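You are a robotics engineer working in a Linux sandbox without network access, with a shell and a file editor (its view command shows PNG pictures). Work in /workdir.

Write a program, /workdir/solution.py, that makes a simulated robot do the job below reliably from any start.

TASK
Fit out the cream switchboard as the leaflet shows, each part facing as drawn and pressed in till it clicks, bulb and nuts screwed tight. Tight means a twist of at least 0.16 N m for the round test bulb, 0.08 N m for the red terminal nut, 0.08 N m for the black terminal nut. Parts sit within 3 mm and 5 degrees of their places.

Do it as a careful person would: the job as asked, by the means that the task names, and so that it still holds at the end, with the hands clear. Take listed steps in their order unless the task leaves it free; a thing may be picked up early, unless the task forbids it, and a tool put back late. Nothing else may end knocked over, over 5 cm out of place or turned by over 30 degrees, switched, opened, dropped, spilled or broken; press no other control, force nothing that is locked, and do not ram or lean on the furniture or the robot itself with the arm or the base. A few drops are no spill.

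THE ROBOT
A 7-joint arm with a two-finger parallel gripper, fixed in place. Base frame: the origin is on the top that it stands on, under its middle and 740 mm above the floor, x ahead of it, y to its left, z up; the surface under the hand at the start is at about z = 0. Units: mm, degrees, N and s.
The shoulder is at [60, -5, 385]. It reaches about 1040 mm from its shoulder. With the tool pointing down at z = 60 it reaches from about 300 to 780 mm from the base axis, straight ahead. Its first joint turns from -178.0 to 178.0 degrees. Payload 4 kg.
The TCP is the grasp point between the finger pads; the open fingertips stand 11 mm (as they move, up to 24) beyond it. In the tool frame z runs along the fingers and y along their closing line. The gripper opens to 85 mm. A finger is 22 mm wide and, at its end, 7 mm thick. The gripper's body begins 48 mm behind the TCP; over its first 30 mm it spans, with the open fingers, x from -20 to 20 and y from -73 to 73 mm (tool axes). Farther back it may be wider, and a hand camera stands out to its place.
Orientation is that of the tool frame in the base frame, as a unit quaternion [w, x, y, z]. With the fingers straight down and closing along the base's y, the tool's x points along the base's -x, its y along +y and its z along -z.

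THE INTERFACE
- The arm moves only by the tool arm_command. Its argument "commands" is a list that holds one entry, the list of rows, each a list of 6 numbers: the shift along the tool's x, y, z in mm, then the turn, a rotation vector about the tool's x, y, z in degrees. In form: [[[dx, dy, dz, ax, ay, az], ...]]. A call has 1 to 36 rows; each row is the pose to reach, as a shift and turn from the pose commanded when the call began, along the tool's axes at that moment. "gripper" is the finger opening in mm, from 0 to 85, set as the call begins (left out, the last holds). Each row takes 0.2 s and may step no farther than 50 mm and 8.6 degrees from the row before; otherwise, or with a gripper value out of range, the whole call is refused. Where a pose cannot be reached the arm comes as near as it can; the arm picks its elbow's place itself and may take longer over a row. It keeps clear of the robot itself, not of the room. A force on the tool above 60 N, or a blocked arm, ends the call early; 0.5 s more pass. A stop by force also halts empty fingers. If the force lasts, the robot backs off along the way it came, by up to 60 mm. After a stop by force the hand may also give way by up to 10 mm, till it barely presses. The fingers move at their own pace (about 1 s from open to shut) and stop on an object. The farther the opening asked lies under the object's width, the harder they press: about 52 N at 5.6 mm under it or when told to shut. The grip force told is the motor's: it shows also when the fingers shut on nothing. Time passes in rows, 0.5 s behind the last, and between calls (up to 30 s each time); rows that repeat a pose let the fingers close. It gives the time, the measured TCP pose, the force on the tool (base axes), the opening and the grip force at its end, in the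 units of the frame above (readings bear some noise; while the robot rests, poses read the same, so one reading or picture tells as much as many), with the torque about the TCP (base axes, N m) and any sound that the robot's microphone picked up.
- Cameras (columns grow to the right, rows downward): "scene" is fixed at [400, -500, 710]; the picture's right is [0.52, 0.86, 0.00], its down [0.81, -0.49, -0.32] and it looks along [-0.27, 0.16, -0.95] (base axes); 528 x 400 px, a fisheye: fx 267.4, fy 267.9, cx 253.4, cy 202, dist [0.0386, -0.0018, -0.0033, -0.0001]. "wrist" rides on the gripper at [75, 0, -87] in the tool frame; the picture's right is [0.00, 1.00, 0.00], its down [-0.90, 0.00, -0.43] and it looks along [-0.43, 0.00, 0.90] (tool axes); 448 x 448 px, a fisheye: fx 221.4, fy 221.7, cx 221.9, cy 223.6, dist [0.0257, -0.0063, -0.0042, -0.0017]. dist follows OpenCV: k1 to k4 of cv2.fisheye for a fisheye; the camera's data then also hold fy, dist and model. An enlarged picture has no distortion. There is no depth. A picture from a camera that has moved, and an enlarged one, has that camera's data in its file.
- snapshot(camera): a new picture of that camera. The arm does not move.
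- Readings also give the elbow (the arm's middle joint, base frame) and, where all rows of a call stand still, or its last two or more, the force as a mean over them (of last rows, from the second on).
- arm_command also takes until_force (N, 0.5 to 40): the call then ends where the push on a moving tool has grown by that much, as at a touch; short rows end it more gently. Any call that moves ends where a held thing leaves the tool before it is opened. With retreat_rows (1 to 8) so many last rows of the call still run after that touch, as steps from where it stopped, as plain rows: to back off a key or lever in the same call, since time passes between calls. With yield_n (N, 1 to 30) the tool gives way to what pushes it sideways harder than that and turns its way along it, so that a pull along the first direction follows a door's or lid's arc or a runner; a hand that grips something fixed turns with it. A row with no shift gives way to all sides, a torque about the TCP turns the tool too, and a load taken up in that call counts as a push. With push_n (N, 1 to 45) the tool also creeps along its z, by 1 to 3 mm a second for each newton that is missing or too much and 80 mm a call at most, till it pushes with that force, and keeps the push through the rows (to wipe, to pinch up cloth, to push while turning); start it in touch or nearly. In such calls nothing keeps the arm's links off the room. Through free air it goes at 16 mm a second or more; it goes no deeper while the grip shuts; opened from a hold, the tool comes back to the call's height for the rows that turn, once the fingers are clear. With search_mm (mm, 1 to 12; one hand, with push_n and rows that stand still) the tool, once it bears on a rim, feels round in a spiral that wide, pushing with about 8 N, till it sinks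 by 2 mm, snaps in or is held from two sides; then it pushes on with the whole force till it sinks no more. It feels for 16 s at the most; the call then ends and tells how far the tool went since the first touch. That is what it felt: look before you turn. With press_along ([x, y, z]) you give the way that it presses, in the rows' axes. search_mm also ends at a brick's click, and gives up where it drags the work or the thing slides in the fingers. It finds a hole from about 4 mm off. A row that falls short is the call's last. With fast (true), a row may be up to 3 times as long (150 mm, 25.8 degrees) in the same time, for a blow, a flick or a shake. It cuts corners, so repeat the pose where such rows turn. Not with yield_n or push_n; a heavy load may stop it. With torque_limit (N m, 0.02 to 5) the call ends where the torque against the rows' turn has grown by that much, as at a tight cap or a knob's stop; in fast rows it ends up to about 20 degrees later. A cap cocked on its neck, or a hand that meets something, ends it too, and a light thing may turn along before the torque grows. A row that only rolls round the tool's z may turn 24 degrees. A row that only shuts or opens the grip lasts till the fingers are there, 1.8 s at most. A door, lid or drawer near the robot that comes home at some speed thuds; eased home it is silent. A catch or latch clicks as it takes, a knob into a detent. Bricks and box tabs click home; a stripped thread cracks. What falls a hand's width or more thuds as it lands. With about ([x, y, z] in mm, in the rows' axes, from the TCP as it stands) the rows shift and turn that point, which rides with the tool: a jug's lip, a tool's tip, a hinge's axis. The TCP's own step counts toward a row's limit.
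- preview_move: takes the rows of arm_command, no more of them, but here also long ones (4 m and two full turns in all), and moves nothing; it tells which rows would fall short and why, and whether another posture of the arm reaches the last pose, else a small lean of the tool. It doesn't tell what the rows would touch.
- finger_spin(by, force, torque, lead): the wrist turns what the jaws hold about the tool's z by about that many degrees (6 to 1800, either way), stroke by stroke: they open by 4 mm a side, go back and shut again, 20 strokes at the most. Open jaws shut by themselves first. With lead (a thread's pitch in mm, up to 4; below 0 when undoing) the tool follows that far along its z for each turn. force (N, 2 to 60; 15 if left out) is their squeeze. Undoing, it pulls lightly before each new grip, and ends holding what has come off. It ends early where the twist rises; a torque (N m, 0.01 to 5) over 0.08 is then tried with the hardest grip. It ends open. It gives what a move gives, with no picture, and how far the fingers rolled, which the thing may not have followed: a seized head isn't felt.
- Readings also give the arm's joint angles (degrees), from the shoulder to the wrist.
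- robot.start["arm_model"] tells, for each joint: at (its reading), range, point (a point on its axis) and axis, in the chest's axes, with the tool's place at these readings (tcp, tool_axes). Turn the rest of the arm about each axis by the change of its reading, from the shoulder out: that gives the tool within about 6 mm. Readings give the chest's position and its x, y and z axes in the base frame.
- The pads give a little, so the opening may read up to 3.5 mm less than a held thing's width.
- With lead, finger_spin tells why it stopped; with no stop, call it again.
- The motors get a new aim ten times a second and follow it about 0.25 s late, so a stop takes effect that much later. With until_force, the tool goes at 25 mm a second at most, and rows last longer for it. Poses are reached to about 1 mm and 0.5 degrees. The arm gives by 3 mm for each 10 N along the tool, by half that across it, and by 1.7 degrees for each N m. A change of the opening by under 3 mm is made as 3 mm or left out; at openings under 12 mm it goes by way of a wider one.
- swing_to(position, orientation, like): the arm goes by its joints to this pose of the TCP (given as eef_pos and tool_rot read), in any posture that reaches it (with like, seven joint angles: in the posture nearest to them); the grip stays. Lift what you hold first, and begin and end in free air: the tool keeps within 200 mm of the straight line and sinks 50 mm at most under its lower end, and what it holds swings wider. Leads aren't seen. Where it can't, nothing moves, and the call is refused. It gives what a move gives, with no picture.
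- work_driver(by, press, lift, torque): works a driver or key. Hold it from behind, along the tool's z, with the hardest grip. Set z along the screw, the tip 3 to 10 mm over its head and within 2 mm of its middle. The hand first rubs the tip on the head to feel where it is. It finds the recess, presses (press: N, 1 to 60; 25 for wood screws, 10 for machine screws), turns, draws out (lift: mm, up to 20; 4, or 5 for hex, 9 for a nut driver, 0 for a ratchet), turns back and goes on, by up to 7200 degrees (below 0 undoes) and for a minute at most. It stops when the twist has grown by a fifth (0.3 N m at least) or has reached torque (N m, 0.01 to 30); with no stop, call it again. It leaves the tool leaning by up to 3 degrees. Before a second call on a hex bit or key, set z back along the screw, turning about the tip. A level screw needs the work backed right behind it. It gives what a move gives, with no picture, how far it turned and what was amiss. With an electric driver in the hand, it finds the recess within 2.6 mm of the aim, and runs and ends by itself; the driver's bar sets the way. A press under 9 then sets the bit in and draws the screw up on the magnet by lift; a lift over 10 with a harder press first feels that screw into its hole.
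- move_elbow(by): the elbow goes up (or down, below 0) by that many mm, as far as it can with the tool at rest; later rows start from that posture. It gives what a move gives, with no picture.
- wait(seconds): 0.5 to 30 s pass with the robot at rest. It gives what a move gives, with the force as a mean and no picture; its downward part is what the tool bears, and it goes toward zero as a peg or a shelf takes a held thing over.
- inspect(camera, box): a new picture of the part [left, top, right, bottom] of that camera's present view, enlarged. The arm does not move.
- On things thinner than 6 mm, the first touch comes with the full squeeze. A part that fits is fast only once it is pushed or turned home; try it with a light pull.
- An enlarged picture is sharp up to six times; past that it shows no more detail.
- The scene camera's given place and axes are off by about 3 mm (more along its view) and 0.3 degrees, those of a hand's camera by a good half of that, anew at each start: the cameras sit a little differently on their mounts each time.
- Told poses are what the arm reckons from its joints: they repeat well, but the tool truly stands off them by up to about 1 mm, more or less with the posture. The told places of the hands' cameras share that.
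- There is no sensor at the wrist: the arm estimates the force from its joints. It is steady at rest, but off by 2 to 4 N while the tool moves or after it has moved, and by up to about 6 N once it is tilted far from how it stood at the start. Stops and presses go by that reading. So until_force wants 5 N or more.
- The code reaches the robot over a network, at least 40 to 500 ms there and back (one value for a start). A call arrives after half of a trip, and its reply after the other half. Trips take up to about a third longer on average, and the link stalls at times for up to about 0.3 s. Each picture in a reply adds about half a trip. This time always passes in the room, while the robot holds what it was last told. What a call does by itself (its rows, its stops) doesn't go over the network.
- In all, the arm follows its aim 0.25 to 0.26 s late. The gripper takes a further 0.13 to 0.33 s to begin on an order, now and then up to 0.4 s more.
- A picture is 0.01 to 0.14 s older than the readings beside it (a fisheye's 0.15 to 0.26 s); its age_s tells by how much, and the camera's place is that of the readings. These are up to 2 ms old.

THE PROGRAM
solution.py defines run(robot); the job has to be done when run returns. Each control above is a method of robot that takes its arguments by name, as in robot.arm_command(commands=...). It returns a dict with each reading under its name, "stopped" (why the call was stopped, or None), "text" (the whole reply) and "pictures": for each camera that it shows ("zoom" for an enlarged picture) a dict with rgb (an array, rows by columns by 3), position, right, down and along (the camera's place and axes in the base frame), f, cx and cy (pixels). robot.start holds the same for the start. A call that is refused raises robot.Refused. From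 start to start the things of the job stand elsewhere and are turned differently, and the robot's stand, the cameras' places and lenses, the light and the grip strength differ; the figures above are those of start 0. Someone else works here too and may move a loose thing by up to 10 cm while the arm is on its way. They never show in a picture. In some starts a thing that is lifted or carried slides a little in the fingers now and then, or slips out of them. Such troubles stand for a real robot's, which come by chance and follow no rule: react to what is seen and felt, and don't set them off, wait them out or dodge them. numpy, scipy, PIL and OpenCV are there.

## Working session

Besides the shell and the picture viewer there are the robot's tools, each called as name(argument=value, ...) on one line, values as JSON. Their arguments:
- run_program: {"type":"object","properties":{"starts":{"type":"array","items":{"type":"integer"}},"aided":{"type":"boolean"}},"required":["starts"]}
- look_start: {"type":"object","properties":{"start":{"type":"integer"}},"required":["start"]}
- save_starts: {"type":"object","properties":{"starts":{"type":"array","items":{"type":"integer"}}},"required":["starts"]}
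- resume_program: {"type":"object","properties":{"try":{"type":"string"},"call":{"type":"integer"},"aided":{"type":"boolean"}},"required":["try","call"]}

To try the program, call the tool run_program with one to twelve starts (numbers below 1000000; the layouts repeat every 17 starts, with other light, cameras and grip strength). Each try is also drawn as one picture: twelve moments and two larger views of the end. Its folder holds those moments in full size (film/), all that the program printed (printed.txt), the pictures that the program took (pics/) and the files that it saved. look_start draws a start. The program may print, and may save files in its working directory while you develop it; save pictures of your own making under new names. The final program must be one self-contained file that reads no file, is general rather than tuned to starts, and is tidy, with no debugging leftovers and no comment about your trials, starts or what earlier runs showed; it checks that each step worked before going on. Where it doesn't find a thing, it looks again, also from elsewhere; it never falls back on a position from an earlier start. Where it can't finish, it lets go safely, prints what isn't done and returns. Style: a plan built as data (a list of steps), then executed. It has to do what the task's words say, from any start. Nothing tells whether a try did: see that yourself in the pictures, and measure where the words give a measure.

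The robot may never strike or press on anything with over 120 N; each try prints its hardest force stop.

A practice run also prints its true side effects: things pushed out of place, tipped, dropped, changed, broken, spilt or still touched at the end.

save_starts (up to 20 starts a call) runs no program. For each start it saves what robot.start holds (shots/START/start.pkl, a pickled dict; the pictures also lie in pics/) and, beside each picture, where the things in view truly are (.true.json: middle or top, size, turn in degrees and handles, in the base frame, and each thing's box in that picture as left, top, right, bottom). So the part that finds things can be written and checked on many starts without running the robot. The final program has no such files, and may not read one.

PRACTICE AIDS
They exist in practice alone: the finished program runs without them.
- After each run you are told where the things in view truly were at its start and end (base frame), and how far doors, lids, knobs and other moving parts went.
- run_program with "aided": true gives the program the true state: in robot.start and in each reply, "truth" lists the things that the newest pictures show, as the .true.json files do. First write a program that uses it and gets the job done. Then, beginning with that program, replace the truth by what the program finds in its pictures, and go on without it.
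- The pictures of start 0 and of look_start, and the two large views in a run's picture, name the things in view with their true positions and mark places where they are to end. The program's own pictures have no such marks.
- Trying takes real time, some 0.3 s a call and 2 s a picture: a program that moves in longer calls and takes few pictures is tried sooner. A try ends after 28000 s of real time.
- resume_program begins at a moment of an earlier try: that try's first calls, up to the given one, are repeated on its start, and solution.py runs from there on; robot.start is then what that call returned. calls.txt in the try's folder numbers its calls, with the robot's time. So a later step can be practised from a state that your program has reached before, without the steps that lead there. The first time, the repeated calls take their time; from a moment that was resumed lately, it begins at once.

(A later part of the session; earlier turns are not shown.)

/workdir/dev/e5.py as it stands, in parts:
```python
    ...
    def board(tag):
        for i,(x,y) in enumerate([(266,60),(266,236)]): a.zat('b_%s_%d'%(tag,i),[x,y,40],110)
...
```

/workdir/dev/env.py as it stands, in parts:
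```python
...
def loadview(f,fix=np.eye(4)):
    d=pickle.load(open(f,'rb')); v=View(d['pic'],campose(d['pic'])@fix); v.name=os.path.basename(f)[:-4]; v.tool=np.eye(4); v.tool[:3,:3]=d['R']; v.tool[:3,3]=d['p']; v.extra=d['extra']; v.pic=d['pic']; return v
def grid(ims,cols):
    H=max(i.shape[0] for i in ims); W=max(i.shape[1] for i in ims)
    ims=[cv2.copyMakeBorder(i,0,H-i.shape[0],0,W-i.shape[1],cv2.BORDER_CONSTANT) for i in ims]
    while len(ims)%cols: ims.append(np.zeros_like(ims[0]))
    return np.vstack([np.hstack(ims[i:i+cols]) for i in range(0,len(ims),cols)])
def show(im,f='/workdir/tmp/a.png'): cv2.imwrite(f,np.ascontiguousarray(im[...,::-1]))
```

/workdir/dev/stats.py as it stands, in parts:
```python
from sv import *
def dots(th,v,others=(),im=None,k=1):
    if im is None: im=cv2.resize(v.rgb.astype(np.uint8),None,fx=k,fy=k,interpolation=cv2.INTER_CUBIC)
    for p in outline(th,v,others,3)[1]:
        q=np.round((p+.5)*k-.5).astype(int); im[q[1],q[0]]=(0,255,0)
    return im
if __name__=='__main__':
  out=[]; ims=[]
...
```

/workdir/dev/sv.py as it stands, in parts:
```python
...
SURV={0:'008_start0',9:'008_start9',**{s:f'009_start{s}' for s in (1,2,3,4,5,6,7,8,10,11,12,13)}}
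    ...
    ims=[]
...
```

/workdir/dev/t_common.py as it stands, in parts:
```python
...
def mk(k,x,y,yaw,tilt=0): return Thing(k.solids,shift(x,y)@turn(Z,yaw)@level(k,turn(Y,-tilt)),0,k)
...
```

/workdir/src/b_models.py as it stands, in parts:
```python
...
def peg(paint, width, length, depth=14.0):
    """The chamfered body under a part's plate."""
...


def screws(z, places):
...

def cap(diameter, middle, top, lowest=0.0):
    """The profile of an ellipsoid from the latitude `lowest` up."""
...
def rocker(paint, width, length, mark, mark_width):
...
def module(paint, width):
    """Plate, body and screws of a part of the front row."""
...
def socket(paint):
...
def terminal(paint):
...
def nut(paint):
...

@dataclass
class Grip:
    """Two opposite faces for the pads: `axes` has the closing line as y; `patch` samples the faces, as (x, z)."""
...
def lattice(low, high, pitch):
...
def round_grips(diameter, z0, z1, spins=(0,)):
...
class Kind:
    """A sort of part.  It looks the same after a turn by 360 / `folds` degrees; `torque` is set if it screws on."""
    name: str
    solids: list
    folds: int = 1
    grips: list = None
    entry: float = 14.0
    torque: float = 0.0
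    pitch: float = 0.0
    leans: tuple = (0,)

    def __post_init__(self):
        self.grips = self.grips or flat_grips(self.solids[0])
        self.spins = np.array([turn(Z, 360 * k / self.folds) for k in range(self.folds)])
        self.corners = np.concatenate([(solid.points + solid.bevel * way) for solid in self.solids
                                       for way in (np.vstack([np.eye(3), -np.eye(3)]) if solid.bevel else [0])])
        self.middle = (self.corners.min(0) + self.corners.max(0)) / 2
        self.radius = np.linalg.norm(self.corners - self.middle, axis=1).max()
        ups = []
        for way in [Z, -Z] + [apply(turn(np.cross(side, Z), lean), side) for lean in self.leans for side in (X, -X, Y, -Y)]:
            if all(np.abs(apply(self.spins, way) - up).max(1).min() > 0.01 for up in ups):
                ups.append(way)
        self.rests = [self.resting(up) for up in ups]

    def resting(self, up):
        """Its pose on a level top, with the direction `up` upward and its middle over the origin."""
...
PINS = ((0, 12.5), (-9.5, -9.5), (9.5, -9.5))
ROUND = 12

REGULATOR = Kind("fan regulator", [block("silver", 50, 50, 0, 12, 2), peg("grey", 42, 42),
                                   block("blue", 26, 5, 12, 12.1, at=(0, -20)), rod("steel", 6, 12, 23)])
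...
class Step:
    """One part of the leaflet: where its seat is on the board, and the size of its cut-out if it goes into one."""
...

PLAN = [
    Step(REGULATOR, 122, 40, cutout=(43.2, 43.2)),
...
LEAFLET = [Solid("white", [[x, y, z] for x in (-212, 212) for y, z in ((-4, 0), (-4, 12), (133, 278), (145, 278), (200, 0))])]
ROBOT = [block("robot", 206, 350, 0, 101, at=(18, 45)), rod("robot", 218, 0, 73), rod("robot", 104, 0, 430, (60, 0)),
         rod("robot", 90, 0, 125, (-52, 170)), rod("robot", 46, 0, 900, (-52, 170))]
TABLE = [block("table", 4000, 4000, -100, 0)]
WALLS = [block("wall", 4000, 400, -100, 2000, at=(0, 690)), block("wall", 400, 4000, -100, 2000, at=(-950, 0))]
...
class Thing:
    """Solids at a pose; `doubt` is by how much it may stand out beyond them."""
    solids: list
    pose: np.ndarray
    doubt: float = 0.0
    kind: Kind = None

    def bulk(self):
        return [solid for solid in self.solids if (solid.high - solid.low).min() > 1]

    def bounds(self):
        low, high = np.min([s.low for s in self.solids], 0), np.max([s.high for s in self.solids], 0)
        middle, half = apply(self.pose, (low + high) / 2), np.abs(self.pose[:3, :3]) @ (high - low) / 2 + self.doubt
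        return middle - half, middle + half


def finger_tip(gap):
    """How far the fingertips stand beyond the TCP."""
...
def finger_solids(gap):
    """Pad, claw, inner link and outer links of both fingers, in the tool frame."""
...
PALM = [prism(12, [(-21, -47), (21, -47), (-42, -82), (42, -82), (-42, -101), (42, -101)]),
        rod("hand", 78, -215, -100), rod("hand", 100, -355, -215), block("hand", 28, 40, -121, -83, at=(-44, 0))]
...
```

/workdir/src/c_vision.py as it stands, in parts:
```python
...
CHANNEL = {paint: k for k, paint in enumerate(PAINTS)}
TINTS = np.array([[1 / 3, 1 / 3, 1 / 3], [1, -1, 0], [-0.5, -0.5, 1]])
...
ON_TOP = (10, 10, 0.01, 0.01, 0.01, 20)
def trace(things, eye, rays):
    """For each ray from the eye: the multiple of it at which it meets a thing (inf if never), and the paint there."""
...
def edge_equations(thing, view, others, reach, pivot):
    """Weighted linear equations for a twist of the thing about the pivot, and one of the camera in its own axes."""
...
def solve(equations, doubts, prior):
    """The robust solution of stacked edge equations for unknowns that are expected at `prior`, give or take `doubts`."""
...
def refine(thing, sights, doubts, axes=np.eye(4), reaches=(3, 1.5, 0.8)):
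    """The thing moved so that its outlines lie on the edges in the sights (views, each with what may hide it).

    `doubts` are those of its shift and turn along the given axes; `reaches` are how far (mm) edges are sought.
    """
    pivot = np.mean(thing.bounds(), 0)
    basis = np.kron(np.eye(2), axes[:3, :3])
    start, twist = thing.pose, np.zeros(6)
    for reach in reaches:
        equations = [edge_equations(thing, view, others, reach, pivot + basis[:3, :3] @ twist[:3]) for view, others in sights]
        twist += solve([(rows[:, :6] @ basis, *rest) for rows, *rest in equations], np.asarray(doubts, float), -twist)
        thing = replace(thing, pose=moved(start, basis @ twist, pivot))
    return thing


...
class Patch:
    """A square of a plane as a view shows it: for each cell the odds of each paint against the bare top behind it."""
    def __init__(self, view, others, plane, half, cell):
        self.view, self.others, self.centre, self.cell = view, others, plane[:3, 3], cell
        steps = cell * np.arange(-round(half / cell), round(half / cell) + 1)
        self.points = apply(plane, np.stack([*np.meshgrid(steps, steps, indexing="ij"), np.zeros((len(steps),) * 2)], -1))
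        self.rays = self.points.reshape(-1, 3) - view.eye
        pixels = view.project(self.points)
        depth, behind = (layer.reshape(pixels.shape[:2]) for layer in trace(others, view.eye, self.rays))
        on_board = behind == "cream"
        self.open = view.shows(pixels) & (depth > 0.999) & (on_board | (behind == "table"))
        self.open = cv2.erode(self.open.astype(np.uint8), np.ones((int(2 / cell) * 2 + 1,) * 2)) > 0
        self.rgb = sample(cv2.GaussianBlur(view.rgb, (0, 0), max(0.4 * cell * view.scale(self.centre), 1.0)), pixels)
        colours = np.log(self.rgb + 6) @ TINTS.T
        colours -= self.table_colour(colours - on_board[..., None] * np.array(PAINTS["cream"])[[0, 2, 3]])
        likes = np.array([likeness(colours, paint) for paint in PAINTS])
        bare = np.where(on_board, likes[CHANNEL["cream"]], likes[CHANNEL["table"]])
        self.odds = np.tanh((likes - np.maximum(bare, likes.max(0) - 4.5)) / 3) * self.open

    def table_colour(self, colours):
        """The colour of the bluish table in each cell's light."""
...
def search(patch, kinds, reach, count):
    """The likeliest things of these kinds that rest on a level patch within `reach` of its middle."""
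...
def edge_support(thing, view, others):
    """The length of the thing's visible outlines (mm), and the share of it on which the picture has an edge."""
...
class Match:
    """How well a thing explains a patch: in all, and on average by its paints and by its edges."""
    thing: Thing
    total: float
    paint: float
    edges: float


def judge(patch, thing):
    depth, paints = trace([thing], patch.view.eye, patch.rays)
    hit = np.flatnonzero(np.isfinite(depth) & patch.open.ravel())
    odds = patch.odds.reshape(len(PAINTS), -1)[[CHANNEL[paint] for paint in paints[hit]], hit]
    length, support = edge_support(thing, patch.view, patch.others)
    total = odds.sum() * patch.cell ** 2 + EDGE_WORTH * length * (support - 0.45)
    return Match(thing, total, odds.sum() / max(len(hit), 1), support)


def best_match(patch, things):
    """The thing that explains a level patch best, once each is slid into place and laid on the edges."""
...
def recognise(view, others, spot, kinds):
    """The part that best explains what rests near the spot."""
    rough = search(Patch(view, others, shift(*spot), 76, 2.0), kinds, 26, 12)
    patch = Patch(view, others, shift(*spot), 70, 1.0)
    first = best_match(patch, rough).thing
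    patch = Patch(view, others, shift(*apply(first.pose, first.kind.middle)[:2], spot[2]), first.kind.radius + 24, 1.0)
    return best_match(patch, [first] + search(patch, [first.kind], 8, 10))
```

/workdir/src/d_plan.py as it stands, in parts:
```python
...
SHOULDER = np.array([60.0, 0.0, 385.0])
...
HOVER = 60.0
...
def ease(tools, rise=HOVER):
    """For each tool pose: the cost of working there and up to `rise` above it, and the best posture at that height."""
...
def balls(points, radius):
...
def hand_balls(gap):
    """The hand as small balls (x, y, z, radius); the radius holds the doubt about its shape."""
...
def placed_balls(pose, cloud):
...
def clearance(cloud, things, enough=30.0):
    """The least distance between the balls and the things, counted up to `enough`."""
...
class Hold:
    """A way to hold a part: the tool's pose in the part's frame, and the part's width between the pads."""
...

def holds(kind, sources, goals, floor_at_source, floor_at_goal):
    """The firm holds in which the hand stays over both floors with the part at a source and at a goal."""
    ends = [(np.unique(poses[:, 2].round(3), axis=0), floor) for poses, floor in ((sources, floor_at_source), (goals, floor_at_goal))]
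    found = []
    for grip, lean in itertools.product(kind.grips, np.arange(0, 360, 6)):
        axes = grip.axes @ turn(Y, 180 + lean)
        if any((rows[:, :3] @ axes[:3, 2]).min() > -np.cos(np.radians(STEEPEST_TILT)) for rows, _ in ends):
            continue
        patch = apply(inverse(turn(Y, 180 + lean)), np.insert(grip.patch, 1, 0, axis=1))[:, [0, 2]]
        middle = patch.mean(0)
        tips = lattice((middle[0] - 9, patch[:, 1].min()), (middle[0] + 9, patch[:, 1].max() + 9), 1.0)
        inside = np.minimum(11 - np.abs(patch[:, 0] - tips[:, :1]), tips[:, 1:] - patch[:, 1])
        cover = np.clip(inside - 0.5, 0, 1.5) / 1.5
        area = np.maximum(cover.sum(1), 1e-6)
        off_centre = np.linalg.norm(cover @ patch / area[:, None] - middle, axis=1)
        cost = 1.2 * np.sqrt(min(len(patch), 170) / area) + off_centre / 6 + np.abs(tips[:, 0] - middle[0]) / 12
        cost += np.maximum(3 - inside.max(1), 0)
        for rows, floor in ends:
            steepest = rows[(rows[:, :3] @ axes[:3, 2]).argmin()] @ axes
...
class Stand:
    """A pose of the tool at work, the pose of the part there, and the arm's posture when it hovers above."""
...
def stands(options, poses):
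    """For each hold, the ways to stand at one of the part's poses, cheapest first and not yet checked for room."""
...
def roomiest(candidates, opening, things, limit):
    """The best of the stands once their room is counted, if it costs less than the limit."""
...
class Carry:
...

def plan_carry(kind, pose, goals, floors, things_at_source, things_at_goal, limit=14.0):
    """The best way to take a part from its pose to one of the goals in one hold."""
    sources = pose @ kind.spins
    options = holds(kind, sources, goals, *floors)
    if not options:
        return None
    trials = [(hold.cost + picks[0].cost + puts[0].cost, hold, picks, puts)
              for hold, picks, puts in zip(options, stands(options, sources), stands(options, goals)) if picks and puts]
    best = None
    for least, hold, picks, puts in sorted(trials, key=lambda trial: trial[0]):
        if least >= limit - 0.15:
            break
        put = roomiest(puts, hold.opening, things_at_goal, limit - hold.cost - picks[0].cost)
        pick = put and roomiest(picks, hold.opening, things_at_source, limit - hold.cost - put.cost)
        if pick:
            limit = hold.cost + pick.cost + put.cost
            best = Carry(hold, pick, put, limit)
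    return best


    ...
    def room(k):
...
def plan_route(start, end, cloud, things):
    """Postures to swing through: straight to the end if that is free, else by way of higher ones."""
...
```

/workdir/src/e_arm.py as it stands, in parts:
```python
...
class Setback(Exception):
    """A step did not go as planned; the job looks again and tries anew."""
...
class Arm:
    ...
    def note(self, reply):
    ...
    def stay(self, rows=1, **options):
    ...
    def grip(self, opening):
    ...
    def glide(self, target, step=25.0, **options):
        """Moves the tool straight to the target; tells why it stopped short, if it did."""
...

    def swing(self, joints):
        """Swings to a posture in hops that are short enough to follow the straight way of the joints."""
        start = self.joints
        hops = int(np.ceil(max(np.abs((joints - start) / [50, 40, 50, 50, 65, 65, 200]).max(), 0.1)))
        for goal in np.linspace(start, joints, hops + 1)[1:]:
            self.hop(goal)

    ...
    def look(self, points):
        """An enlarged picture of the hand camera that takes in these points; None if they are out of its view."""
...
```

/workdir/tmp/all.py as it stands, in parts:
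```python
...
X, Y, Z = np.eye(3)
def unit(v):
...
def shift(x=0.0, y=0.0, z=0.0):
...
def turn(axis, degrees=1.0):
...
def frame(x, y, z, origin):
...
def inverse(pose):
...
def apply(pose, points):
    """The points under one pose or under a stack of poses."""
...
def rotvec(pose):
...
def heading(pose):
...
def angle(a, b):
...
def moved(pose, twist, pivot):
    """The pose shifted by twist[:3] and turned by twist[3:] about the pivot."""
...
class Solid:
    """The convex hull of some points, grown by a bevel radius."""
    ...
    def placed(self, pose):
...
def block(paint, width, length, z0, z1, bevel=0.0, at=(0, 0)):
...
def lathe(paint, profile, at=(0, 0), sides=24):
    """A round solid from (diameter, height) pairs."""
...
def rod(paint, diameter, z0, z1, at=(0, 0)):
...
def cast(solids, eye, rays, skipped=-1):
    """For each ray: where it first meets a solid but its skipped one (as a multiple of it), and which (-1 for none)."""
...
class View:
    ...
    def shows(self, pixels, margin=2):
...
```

View /workdir/tmp/a.png

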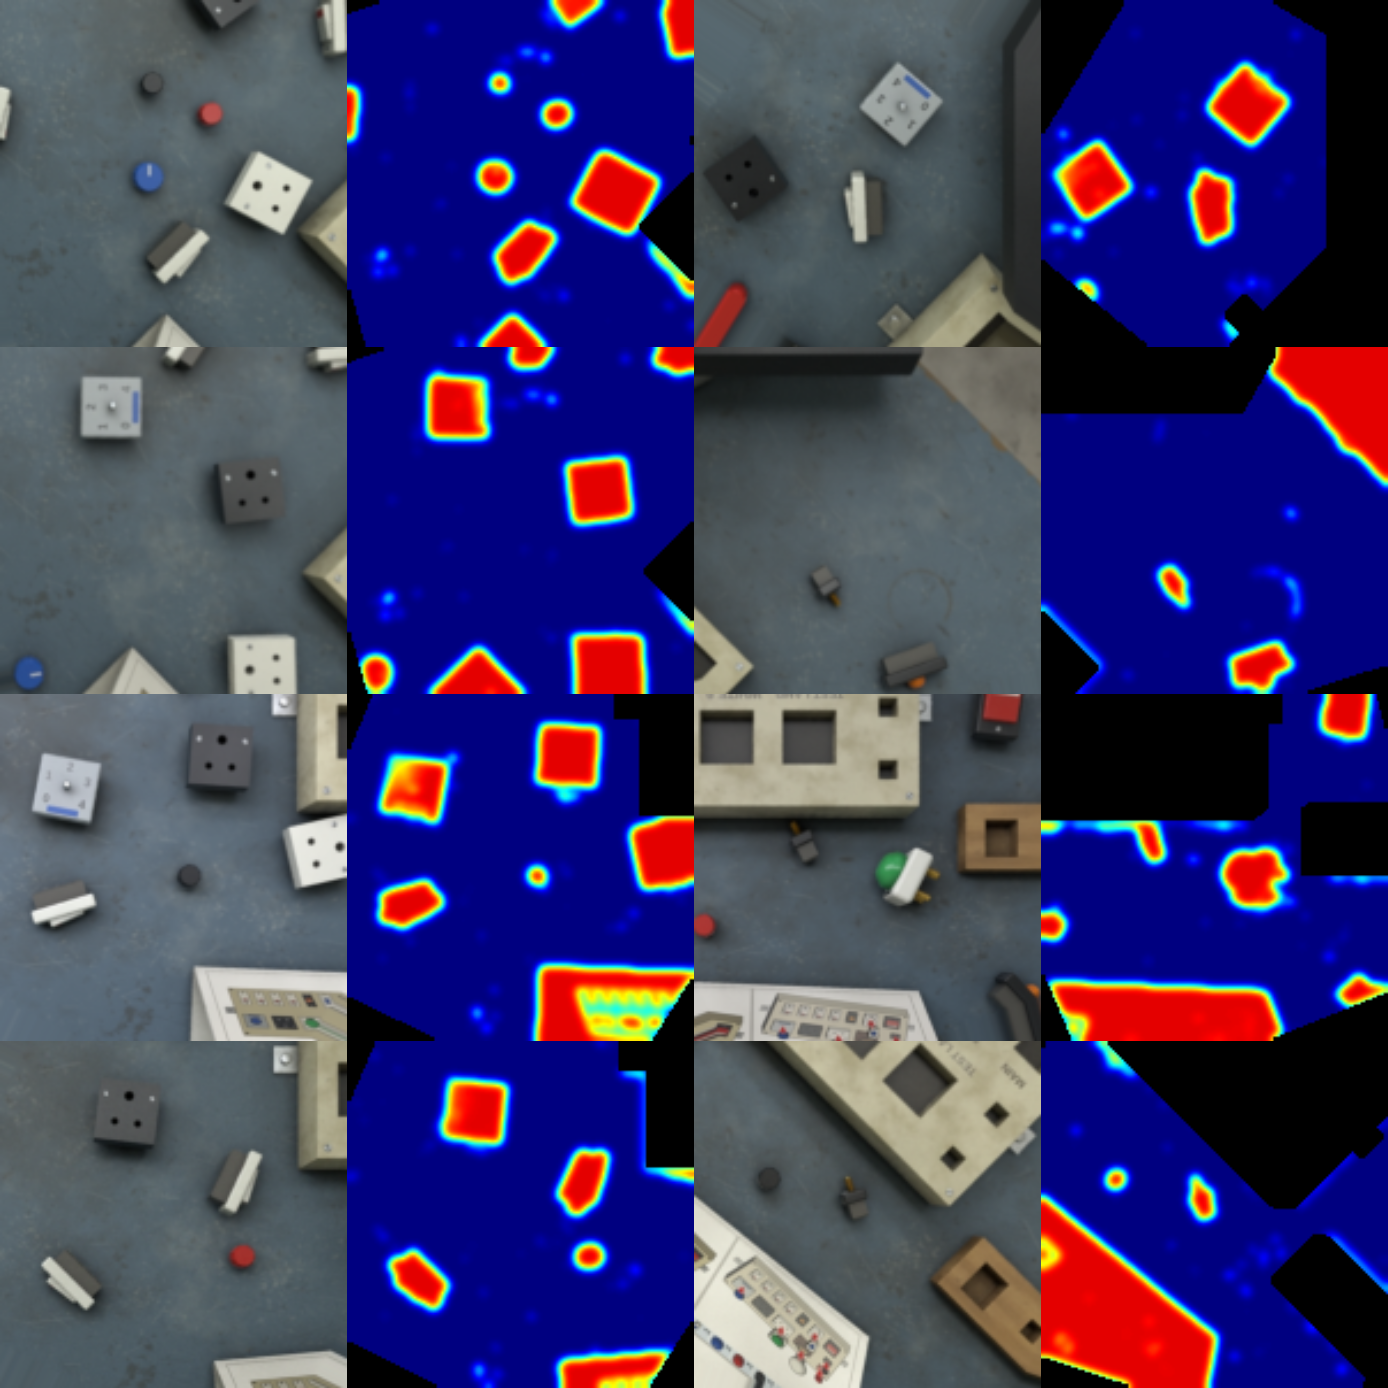

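```bash
cd /workdir && python3 - <<'E'
s=open('src/b_models.py').read()
s=s.replace('''    """A sort of part.  It looks the same after a turn by 360 / `folds` degrees; `torque` is set if it screws on."""
    name: str
    solids: list
    folds: int = 1
    grips: list = None
    entry: float = 14.0
    torque: float = 0.0
    pitch: float = 0.0
    leans: tuple = (0,)
''','''    """A sort of thing.

    It looks the same after a turn by 360 / `folds` degrees and meets the mouth of its seat `entry` mm above home.
    Fingertips `press_gap` apart bear on firm places of its top.  One with a `pitch` screws on, up to `torque`.
    """
    name: str
    solids: list
    folds: int = 1
    grips: list = None
    entry: float = 14.0
    press_gap: float = 0.0
    pitch: float = 0.0
    torque: float = 0.0
    lean: float = 0.0
    rests: list = None
''')
s=s.replace("for lean in self.leans for side in (X, -X, Y, -Y)]:","for side in (X, -X, Y, -Y)]:").replace("np.cross(side, Z), lean)","np.cross(side, Z), self.lean)")
s=s.replace("self.rests = [self.resting(up) for up in ups]","self.rests = self.rests or [self.resting(up) for up in ups]")
a=s.index('REGULATOR = Kind'); b=s.index('@dataclass\nclass Step')
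s=s[:a]+'''REGULATOR = Kind("fan regulator", [block("silver", 50, 50, 0, 12, 2), peg("grey", 42, 42), rod("steel", 6, 12, 23),
                                   block("blue", 26, 5, 12, 12.1, at=(0, -20))], press_gap=24)
BLACK_SOCKET = Kind("black socket", socket("black"), press_gap=30)
WHITE_SOCKET = Kind("white socket", socket("white"), press_gap=30)
HOLDER = Kind("bulb holder", [block("brown", 50, 50, 0, 9, 2), peg("grey", 42, 42), rod("hole", 29, 29.5, 29.55),
                              lathe("brown", [(38, 9), (38, 28.5), (36, 29.5)]),
                              *screws(9, itertools.product((-19, 19), repeat=2))], 4, press_gap=25)
BLACK_TERMINAL = Kind("black terminal", terminal("black"), 4, press_gap=9)
RED_TERMINAL = Kind("red terminal", terminal("red"), 4, press_gap=9)
PIANO = Kind("piano switch", module("white", 23) + rocker("white", 14.6, 28.3, "red", 11), press_gap=35)
PILOT = Kind("pilot lamp", module("black", 23) + [lathe("orange", [(14, 11)] + cap(14, 12.5, 19))], 2, press_gap=24)
FUSE_BASE = Kind("fuse base", [block("white", 30, 58, 0, 14), peg("white", 24, 44), block("shade", 15.2, 37.2, 14, 14.05),
                               *screws(14, [(0, -24.4), (0, 24.4)])], 2, press_gap=38)
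MAIN = Kind("main switch", module("black", 36) + rocker("red", 28, 30.5, "white", 24), press_gap=37)
NIGHT_LAMP = Kind("night lamp", [block("white", 40, 44, 0, 18, 4), lathe("green", [(31.5, 18)] + cap(32.3, 22.8, 36)),
                                 *[lathe("brass", [(d, 0), (d, -13), (d - 2, -14)], at, 12) for d, at in zip((7, 4.6, 4.6), PINS)]])
BULB = Kind("test bulb", [lathe("white", [(26.2, 3.6)] + cap(45.2, 30.5, 53.2, -24)), rod("white", 26.2, 0, 3.6),
                          lathe("steel", [(26, 0), (26, -15.4), (17.2, -18.8)])],
            ROUND, round_grips(45, 28.5, 32.5), entry=14.3, pitch=3.6, torque=0.35, lean=12)
BLACK_NUT = Kind("black nut", nut("black"), ROUND, round_grips(18.4, 5, 17.5), entry=12, pitch=1.0, torque=0.2)
RED_NUT = Kind("red nut", nut("red"), ROUND, round_grips(18.4, 5, 17.5), entry=12, pitch=1.0, torque=0.2)
KNOB = Kind("regulator knob", [lathe("blue", [(23.6, 0), (24.8, 15.3), (21.7, 17.7)]), rod("hole", 6.5, -0.05, 0),
                               block("white", 1.8, 9, 17.7, 17.8, at=(0, 6))],
            grips=round_grips(24.5, 1, 15.5, range(0, 180, 30)), entry=11)
CARRIER = Kind("fuse carrier", [block("white", 20, 46, 0, 17, 3), peg("brass", 14, 36, 10), block("blue", 10, 22, 17, 17.1)],
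               2, entry=10, press_gap=16)


'''+s[b:]
a=s.index('PLAN = ['); b=s.index('ROBOT = [')
s=s[:a]+'''# The leaflet's pictures 2, 3 and 4 in turn.  Within a picture the tall bulb comes last, so that the hand can turn the nuts.
PLAN = [
    [Step(REGULATOR, 122, 40, cutout=(43.2, 43.2)),
     Step(BLACK_SOCKET, 58, 40, cutout=(43.2, 43.2)),
     Step(WHITE_SOCKET, -6, 40, cutout=(43.2, 43.2)),
     Step(HOLDER, -72, 40, cutout=(43.2, 43.2)),
     Step(BLACK_TERMINAL, -135, 16, cutout=(15.2, 15.2)),
     Step(RED_TERMINAL, -135, 66, cutout=(15.2, 15.2))],
    [Step(PIANO, 127, -54, cutout=(18.2, 45.2)),
     Step(PIANO, 89, -54, cutout=(18.2, 45.2)),
     Step(PIANO, 51, -54, cutout=(18.2, 45.2)),
     Step(PIANO, 13, -54, cutout=(18.2, 45.2)),
     Step(PILOT, -27, -54, cutout=(18.2, 45.2)),
     Step(FUSE_BASE, -71, -54, cutout=(25.2, 45.2)),
     Step(MAIN, -122, -54, cutout=(31.2, 45.2))],
    [Step(KNOB, 122, 40, 12),
     Step(CARRIER, -71, -54, 14),
     Step(NIGHT_LAMP, -6, 40, 16),
     Step(BLACK_NUT, -135, 16, 10),
     Step(RED_NUT, -135, 66, 10),
     Step(BULB, -72, 40, 34.3)],
]
STEPS = [step for picture in PLAN for step in picture]
KINDS = list(dict.fromkeys(step.kind for step in STEPS))

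BOARD_TOP = 45.0
RACK_TOP = 22.5
BULB_POCKET = shift(-75, 0, RACK_TOP + 4.7)
BOARD = Kind("switchboard", [block("cream", 320, 190, 0, BOARD_TOP), block("steel", 366, 22, 0, 5),
                             *[block("hole", *step.cutout, BOARD_TOP, BOARD_TOP + 0.05, at=(step.x, step.y))
                               for step in STEPS if step.cutout]], rests=[np.eye(4)])
RACK = Kind("rack", [block("wood", 220, 55, 0, RACK_TOP), rod("hole", 27.5, RACK_TOP, RACK_TOP + 0.05, (-75, 0)),
                     *[block("hole", width, length, RACK_TOP, RACK_TOP + 0.05, at=(x, 0))
                       for x, width, length in ((-20, 15.2, 15.2), (25, 15.2, 15.2), (80, 27.2, 28))]], rests=[np.eye(4)])
LEAFLET = Kind("leaflet", [block("white", 420, 297, -2, 0, at=(0, 148.5)).placed(shift(z=8) @ turn(X, 63))], rests=[np.eye(4)])
LEAFLET_STAND = [Solid("stand", [[x, y, z] for x in (-212, 212) for y, z in ((-4, 0), (-4, 12), (133, 278), (145, 278), (200, 0))])]
'''+s[b:]
s=s.replace('''    """Solids at a pose; `doubt` is by how much it may stand out beyond them."""
    solids: list
    pose: np.ndarray
    doubt: float = 0.0
    kind: Kind = None
''','''    """Solids at a pose; `doubt` is by how much it may stand out beyond them, `merit` how surely it was recognised."""
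    solids: list
    pose: np.ndarray
    doubt: float = 0.0
    kind: Kind = None
    merit: float = 0.0

    @property
    def middle(self):
        return np.mean(self.bounds(), 0)

    @property
    def corners(self):
        return apply(self.pose, self.kind.corners)
''')
open('src/b_models.py','w').write(s)

s=open('src/c_vision.py').read()
s=s.replace("pivot = np.mean(thing.bounds(), 0)","pivot = thing.middle")
s=s.replace('''        on_board = behind == "cream"
        self.open = view.shows(pixels) & (depth > 0.999) & (on_board | (behind == "table"))
''','''        self.ground = view.eye + np.minimum(depth, 100)[..., None] * (self.points - view.eye)
        on_board = (behind == "cream") & (self.ground[..., 2] > BOARD_TOP - 1) & (depth > 0.98)
        self.open = view.shows(pixels) & (on_board | (behind == "table"))
''')
s=s.replace('''    """How well a thing explains a patch: in all, and on average by its paints and by its edges."""
    thing: Thing
    total: float
    paint: float
    edges: float
''','''    """How well a thing explains a patch: in all, on average by its paints and its edges, and how much of it shows."""
    thing: Thing
    total: float
    paint: float
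    edges: float
    shown: float

    @property
    def good(self):
        return self.shown > 0.45 and self.edges > 0.45 and self.paint > -0.1 and self.paint + self.edges > 0.75
''')
s=s.replace("return Match(thing, total, odds.sum() / max(len(hit), 1), support)","""paint = odds.sum() / max(len(hit), 1)
    return Match(replace(thing, merit=paint + support), total, paint, support, len(hit) / max(np.isfinite(depth).sum(), 1))""")
s=s.replace("shift(*apply(first.pose, first.kind.middle)[:2], spot[2])","shift(*first.middle[:2], spot[2])")
s+='''

def look_alikes(part):
    """The part as it is thought to lie, and turned about its own axis in the ways that are easily taken for that."""
    kind = part.kind
    upright = abs(part.pose[2, 2]) > 0.9
    count = (24 if len(kind.grips) > 2 else 4) if upright else 2
    return [replace(part, pose=part.pose @ turn(Z, yaw)) for yaw in np.arange(0, 360 / kind.folds, 360 / count)]


def confirm(part, view, others, doubts):
    """The best match for a part that is expected within some mm of its pose."""
    toward = unit(view.eye - part.middle)
    side = unit(np.cross(toward, view.pose[:3, 1]))
    plane = frame(side, np.cross(toward, side), toward, part.middle + part.kind.radius * toward)
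    patch = Patch(view, others, plane, part.kind.radius + 12, 0.6)

    def best_of(things, reaches):
        return max((judge(patch, refine(thing, [(view, others)], doubts, reaches=reaches)) for thing in things),
                   key=lambda match: match.total)

    nudged = [replace(part, pose=shift(*way) @ part.pose) for way in lattice((-4, -4), (4, 4), 4)]
    return best_of(look_alikes(best_of(nudged, (4, 2, 1, 0.6)).thing), (2, 1, 0.6))


def measure_in_hand(part, tool, view, others):
    """The held part laid on its edges, and the share of them found; it can only have slid along the pads."""
    doubts = (4, 0.4, 4, 0.5, 1.5 if part.kind.pitch else 6, 0.5)
    found = []
    for x, z, tilt in itertools.product((0, -5, 5), (0, -5, 5), (0, -8, 8)):
        start = replace(part, pose=moved(part.pose, np.kron(np.eye(2), tool[:3, :3]) @ (x, 0, z, 0, tilt, 0), part.middle))
        fitted = refine(start, [(view, others)], doubts, tool, (3.5, 2, 1, 0.6))
        slid = np.linalg.norm(apply(fitted.pose, part.kind.corners) - part.corners, axis=1).mean()
        support = edge_support(fitted, view, others)[1]
        found.append((support - 0.008 * slid, support, fitted))
        if found[0][1] > 0.85:
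            break
    return max(found, key=lambda entry: entry[0])[:0:-1]
'''
open('src/c_vision.py','w').write(s)

s=open('src/d_plan.py').read()
s=s.replace('''def holds(kind, sources, goals, floor_at_source, floor_at_goal):
    """The firm holds in which the hand stays over both floors with the part at a source and at a goal."""''','''def holds(kind, sources, goals, floor_at_source, floor_at_goal, axial):
    """The firm holds in which the hand stays over both floors with the part at a source and at a goal."""''')
s=s.replace("itertools.product(kind.grips, np.arange(0, 360, 6)):","itertools.product(kind.grips, [0] if axial else range(0, 360, 6)):")
s=s.replace("tips = lattice((middle[0] - 9, patch[:, 1].min()), (middle[0] + 9, patch[:, 1].max() + 9), 1.0)","aside = 0 if axial else 9\n        tips = lattice((middle[0] - aside, patch[:, 1].min()), (middle[0] + aside, patch[:, 1].max() + 9), 1.0)")
s=s.replace("things_at_source, things_at_goal, limit=14.0):","things, axial=False, limit=14.0):").replace("options = holds(kind, sources, goals, *floors)","options = holds(kind, sources, goals, *floors, axial)")
s=s.replace("things_at_goal","things").replace("things_at_source","things")
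open('src/d_plan.py','w').write(s)

s=open('src/e_arm.py').read()
s=s.replace('''    def swing(self, joints):''','''    def feel(self, target, force=8.0):
        """Moves slowly toward the target till it is there or a touch has stopped it twice; gives the way that is left."""
        left = np.inf
        for _ in range(6):
            stopped = self.glide(target, 4.0, until_force=force)
            before, left = left, np.linalg.norm(target[:3, 3] - self.pose[:3, 3])
            if left < 1.2 or before - left < 1.0 or (not stopped and left < 2.0):
                break
        return left

    def swing(self, joints):''')
open('src/e_arm.py','w').write(s)
E
cat > src/f_bench.py <<'E'


# ---------------------------------------------------------------------------------------------------------------------
# Knowing the work place
# ---------------------------------------------------------------------------------------------------------------------

STATIONS = [(x, y) for x, ys in ((360, (-160, 200)), (-20, (200, -160)), (-400, (200, -160))) for y in ys]
SURVEY_HEIGHT = 560.0
SURVEY_HALF = 220.0
SPOT_PITCH = 10.0


def square(plane, half):
    return apply(plane, np.insert(lattice((-half, -half), (half, half), half), 2, 0, axis=1))


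def disc(diameter):
    return cv2.getStructuringElement(cv2.MORPH_ELLIPSE, (diameter, diameter))


class Bench:
    """What stands where, the looks that find it out, and the arm's ways between it all."""

    def __init__(self, arm):
        self.arm = arm
        self.room = [Thing(TABLE, np.eye(4)), Thing(ROBOT, np.eye(4))]
        self.board = self.rack = None
        self.fitted, self.loose, self.clutter = [], [], []
        self.held = None
        self.bare = set()

    def known(self, but=None):
        return [thing for thing in (*self.room, self.board, self.rack, *self.fitted, *self.loose) if thing and thing is not but]

    def obstacles(self, but=None):
        return self.known(but) + self.clutter

    def in_hand(self):
        return replace(self.held, pose=self.arm.pose @ self.held.pose)

    def floor_under(self, part):
        return part.middle[2] - trace([*self.room, self.board, self.rack], part.middle, -Z[None])[0][0]

    def travel(self, joints):
        """Swings to a posture by a free way; if there is none from here, from higher up."""
        cloud = hand_balls(round(self.arm.gap))
        if self.held:
            cloud = np.concatenate([cloud, balls(self.held.corners, 3)])
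        for _ in range(3):
            route = plan_route(self.arm.joints, joints, cloud, self.obstacles())
            if route:
                for posture in route:
                    self.arm.swing(posture)
                return
            self.arm.feel(shift(z=40) @ self.arm.pose)
        raise Setback("there is no free way for the arm")

    def sight(self, points, but=None):
        """A view of the points, and the things other than `but` that may show in it."""
        view = self.arm.look(points)
        if view is None:
            raise Setback("the camera cannot see the place")
        others = self.known(but) + [Thing(finger_solids(self.arm.gap) + PALM, self.arm.pose)]
        return view, others + ([self.in_hand()] if self.held and but is not self.held else [])

    def look_down(self, spot, height, spins=(0, 90, 180, 270)):
        """Brings the hand camera to this height, as nearly over the spot as is easy, and aims it there."""
        way = spot[:2] - SHOULDER[:2]
        bearing = np.degrees(np.arctan2(way[1], way[0]))
        tools, costs = [], []
        for swerve, radius, spin in itertools.product(range(-45, 46, 15), range(240, 601, 60), spins):
            eye = SHOULDER * (1, 1, 0) + apply(turn(Z, bearing + swerve), radius * X) + height * Z
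            along = unit(spot - eye)
            across = unit(np.cross(along, apply(turn(Z, bearing + swerve + spin), X)))
            tools.append(frame(np.cross(across, along), across, along, eye) @ turn(Y, 5) @ shift(*-self.arm.mount[:3, 3]))
            costs.append((angle(along, -Z) / 14) ** 2)
        effort, joints = ease(np.array(tools), 0)
        costs = effort + costs + np.abs(joints - self.arm.joints).max(1) / 90
        options = [Stand(tools[k], None, joints[k], costs[k]) for k in np.argsort(costs)]
        stand = roomiest(options, 85, [replace(thing, doubt=thing.doubt + 25) for thing in self.obstacles()], 20)
        if not stand:
            raise Setback("there is no place to look from")
        self.travel(stand.joints)
        self.arm.rest()

    def locate(self, kind, spots, reach):
        """Finds a large thing near one of the spots."""
        for spot in spots:
            try:
                self.look_down(spot, SURVEY_HEIGHT)
                view, others = self.sight(square(shift(*spot), reach + 0.6 * kind.radius))
            except Setback:
                continue
            patch = Patch(view, others, shift(*spot), reach + 1.6 * kind.radius + 40, 6.0)
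            thing = best_match(patch, search(patch, [kind], reach, 4)).thing
            match = judge(patch, refine(thing, [(view, others)], ON_TOP, reaches=(6, 4, 3)))
            if match.good:
                return match.thing
        raise Setback(f"the {kind.name} is not to be seen")

    def calibrate(self):
        """Finds the board's exact pose, and how the camera truly sits on the hand, from views all round the board."""
        spot, sights = self.board.middle, []
        for height, spin in ((SURVEY_HEIGHT, 0), (340, 0), (340, 90), (SURVEY_HEIGHT, 180), (340, 180), (340, 270)):
            try:
                self.look_down(spot, height, [spin])
                sights.append(self.sight(self.board.corners, self.board))
            except Setback:
                continue
        told = [view.pose for view, _ in sights]
        doubts, twists = np.array([10, 10, 0.3, 0.03, 0.03, 3, 1.5, 1.5, 2, 0.25, 0.25, 0.25]), np.zeros(12)
        start = self.board.pose
        for reach in (6, 4, 2.5, 1.5, 1.5):
            twists += solve([edge_equations(self.board, *sight, reach, spot) for sight in sights], doubts, -twists)
            self.board.pose = moved(start, twists[:6], spot)
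            self.arm.mount_error = shift(*twists[6:9]) @ turn(twists[9:])
            for (view, _), pose in zip(sights, told):
                view.pose = pose @ self.arm.mount_error

    def explore(self):
        """Finds the board, the leaflet, the rack and the loose things."""
        self.clutter = [Thing([block("unseen", 4000, 4000, 0, 300)], np.eye(4))]
        self.arm.glide(shift(z=max(420 - self.arm.pose[2, 3], 0)) @ self.arm.pose, gripper=85)
        self.board = self.locate(BOARD, [apply(turn(Z, bearing), 340 * X) for bearing in (10, -30, 50, -70, 90)], 190)
        self.room.append(Thing(WALLS, self.board.pose))
        leaflet = self.locate(LEAFLET, apply(self.board.pose, [[0, 200, 0], [-200, 200, 0], [200, 200, 0]]), 130)
        self.room.append(Thing(LEAFLET_STAND, leaflet.pose, 6.0))
        self.clutter = [Thing([block("unseen", 4000, 4000, 0, 150)], np.eye(4))]
        self.calibrate()
        self.rack = self.locate(RACK, apply(self.board.pose, [[x, y, 0] for y in (100, -130) for x in (-330, 330)]), 130)
        self.clutter = []
        self.survey_all()

    def survey_all(self, offset=(0, 0), until=lambda: False):
        for x, y in STATIONS:
            if not until():
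                self.survey(apply(self.board.pose, [x + offset[0], y + offset[1], 0]))

    def survey(self, spot, on_board=False):
        """Looks down on the table round the spot, and notes anew all that lies there."""
        plane = shift(*spot[:2], BOARD_TOP) @ turn(Z, heading(self.board.pose))
        self.arm.grip(85)
        try:
            self.look_down(spot * (1, 1, 0), SURVEY_HEIGHT)
        except Setback:
            return
        eye = (self.arm.pose @ self.arm.mount)[:3, 3]
        floor = shift(z=-BOARD_TOP) @ plane
        plane = shift(*(eye - floor[:3, 3]) * BOARD_TOP / eye[2]) @ floor
        half = SURVEY_HALF * (1 - BOARD_TOP / eye[2])
        blinds = [*self.room, self.board, Thing(finger_solids(85) + PALM, self.arm.pose)]
        for things in (self.loose, self.clutter):
            things[:] = [thing for thing in things if np.abs(apply(inverse(floor), thing.middle)[:2]).max() > SURVEY_HALF - 35
                         or trace(blinds, eye, (thing.middle - eye)[None])[0][0] < 1]
        patches = []
        for x, y in itertools.product((-0.5, 0.5), repeat=2):
            try:
                patches.append(Patch(*self.sight(square(plane @ shift(x * half, y * half), 0.55 * half)), plane, half, 2.0))
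            except Setback:
                continue
        if patches:
            self.sort_out(patches, on_board)

    def sort_out(self, patches, on_board):
        """Takes a closer picture of all that stands out in the patches; what is no part is noted as clutter."""
        ground, cell, eye = patches[0].ground, patches[0].cell, patches[0].view.eye
        seen = np.any([patch.open for patch in patches], 0) & (on_board | (ground[..., 2] < 1))
        odds = np.max([np.delete(patch.odds, [CHANNEL["table"]], 0).max(0) for patch in patches], 0)
        odd = ((cv2.GaussianBlur(np.maximum(odds, 0), (0, 0), 1.5) > 0.5) & seen).astype(np.uint8)
        spots = np.round(ground[..., :2] / SPOT_PITCH).astype(int)
        self.bare |= set(map(tuple, spots[seen & (ground[..., 2] < 1)].tolist()))
        self.bare -= set(map(tuple, spots[odd > 0].tolist()))
        odd[cv2.dilate(cv2.morphologyEx(odd, cv2.MORPH_OPEN, disc(45)), disc(9)) > 0] = 0
        for _ in range(40):
            thickness = cv2.distanceTransform(np.pad(odd, 1), cv2.DIST_L2, 5)[1:-1, 1:-1] * cell
            peak = np.unravel_index(cv2.GaussianBlur(thickness, (0, 0), 2).argmax(), odd.shape)
            if thickness[peak] < 5:
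                break
            spot = ground[peak] + (eye - ground[peak]) * (1, 1, 0) * 12 / eye[2]
            match = self.identify(spot)
            done = np.linalg.norm(ground - ground[peak], axis=-1) < thickness[peak] + (6 if match else 16)
            if match:
                self.loose.append(replace(match.thing, doubt=2.0))
                covered = np.isfinite(trace([match.thing], eye, patches[0].rays)[0]).reshape(odd.shape)
                done |= cv2.dilate(covered.astype(np.uint8), disc(7)) > 0
            elif spot[2] < 1:
                rim = cv2.convexHull(ground[done & (odd > 0)][:, :2].astype(np.float32))[:, 0]
                height = np.clip(4 * thickness[peak], 20, 150)
                self.clutter.append(Thing([Solid("clutter", [[*xy, z] for xy in rim for z in (0, height)])], np.eye(4), 3.0))
            odd[done] = 0

    def identify(self, spot):
        """The part that lies at the spot, if there is one."""
        try:
            view, others = self.sight(square(shift(*spot) @ shift(z=12), 58))
        except Setback:
            return None
        match = recognise(view, others, spot, KINDS)
        twin = any(np.linalg.norm(thing.middle - match.thing.middle) < 18 for thing in self.loose)
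        return match if match.good and not twin else None

    def free_spots(self, count):
        """Roomy places of the bare table that are easy to work at, well apart from each other."""
        cells = np.array(sorted(self.bare))
        low = cells.min(0) - 1
        bare = np.zeros(cells.max(0) - low + 2, np.uint8)
        bare[tuple((cells - low).T)] = 1
        margin = cv2.distanceTransform(bare, cv2.DIST_L2, 5)[tuple((cells - low).T)] * SPOT_PITCH
        spots = np.insert(cells * SPOT_PITCH, 2, 0, axis=1)
        cost = ((np.linalg.norm(spots[:, :2] - SHOULDER[:2], axis=1) - 420) / 130) ** 2 + 3 * (70 / np.minimum(margin, 110)) ** 2
        cost += np.linalg.norm(spots - self.board.pose[:3, 3], axis=1) / 400
        above_table, chosen = self.obstacles()[1:], []
        for k in np.argsort(cost)[:1500]:
            if len(chosen) < count and margin[k] > 35 and all(np.linalg.norm(spots[k] - spot) > 70 for spot in chosen):
                if clearance(balls(spots[k] + [[0, 0, 10], [0, 0, 40]], 0), above_table, 50) >= 50:
                    chosen.append(spots[k])
        return chosen

    def lift_off(self, part):
        """Notes that a loose part no longer lies where it did."""
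        self.loose.remove(part)
        if self.floor_under(part) < 1:
            cells = lattice(*(part.middle[:2] + np.array([[-1], [1]]) * (part.kind.radius + 8)), SPOT_PITCH / 2)
            self.bare |= set(map(tuple, np.round(cells / SPOT_PITCH).astype(int).tolist()))
E
cat > src/g_job.py <<'E'


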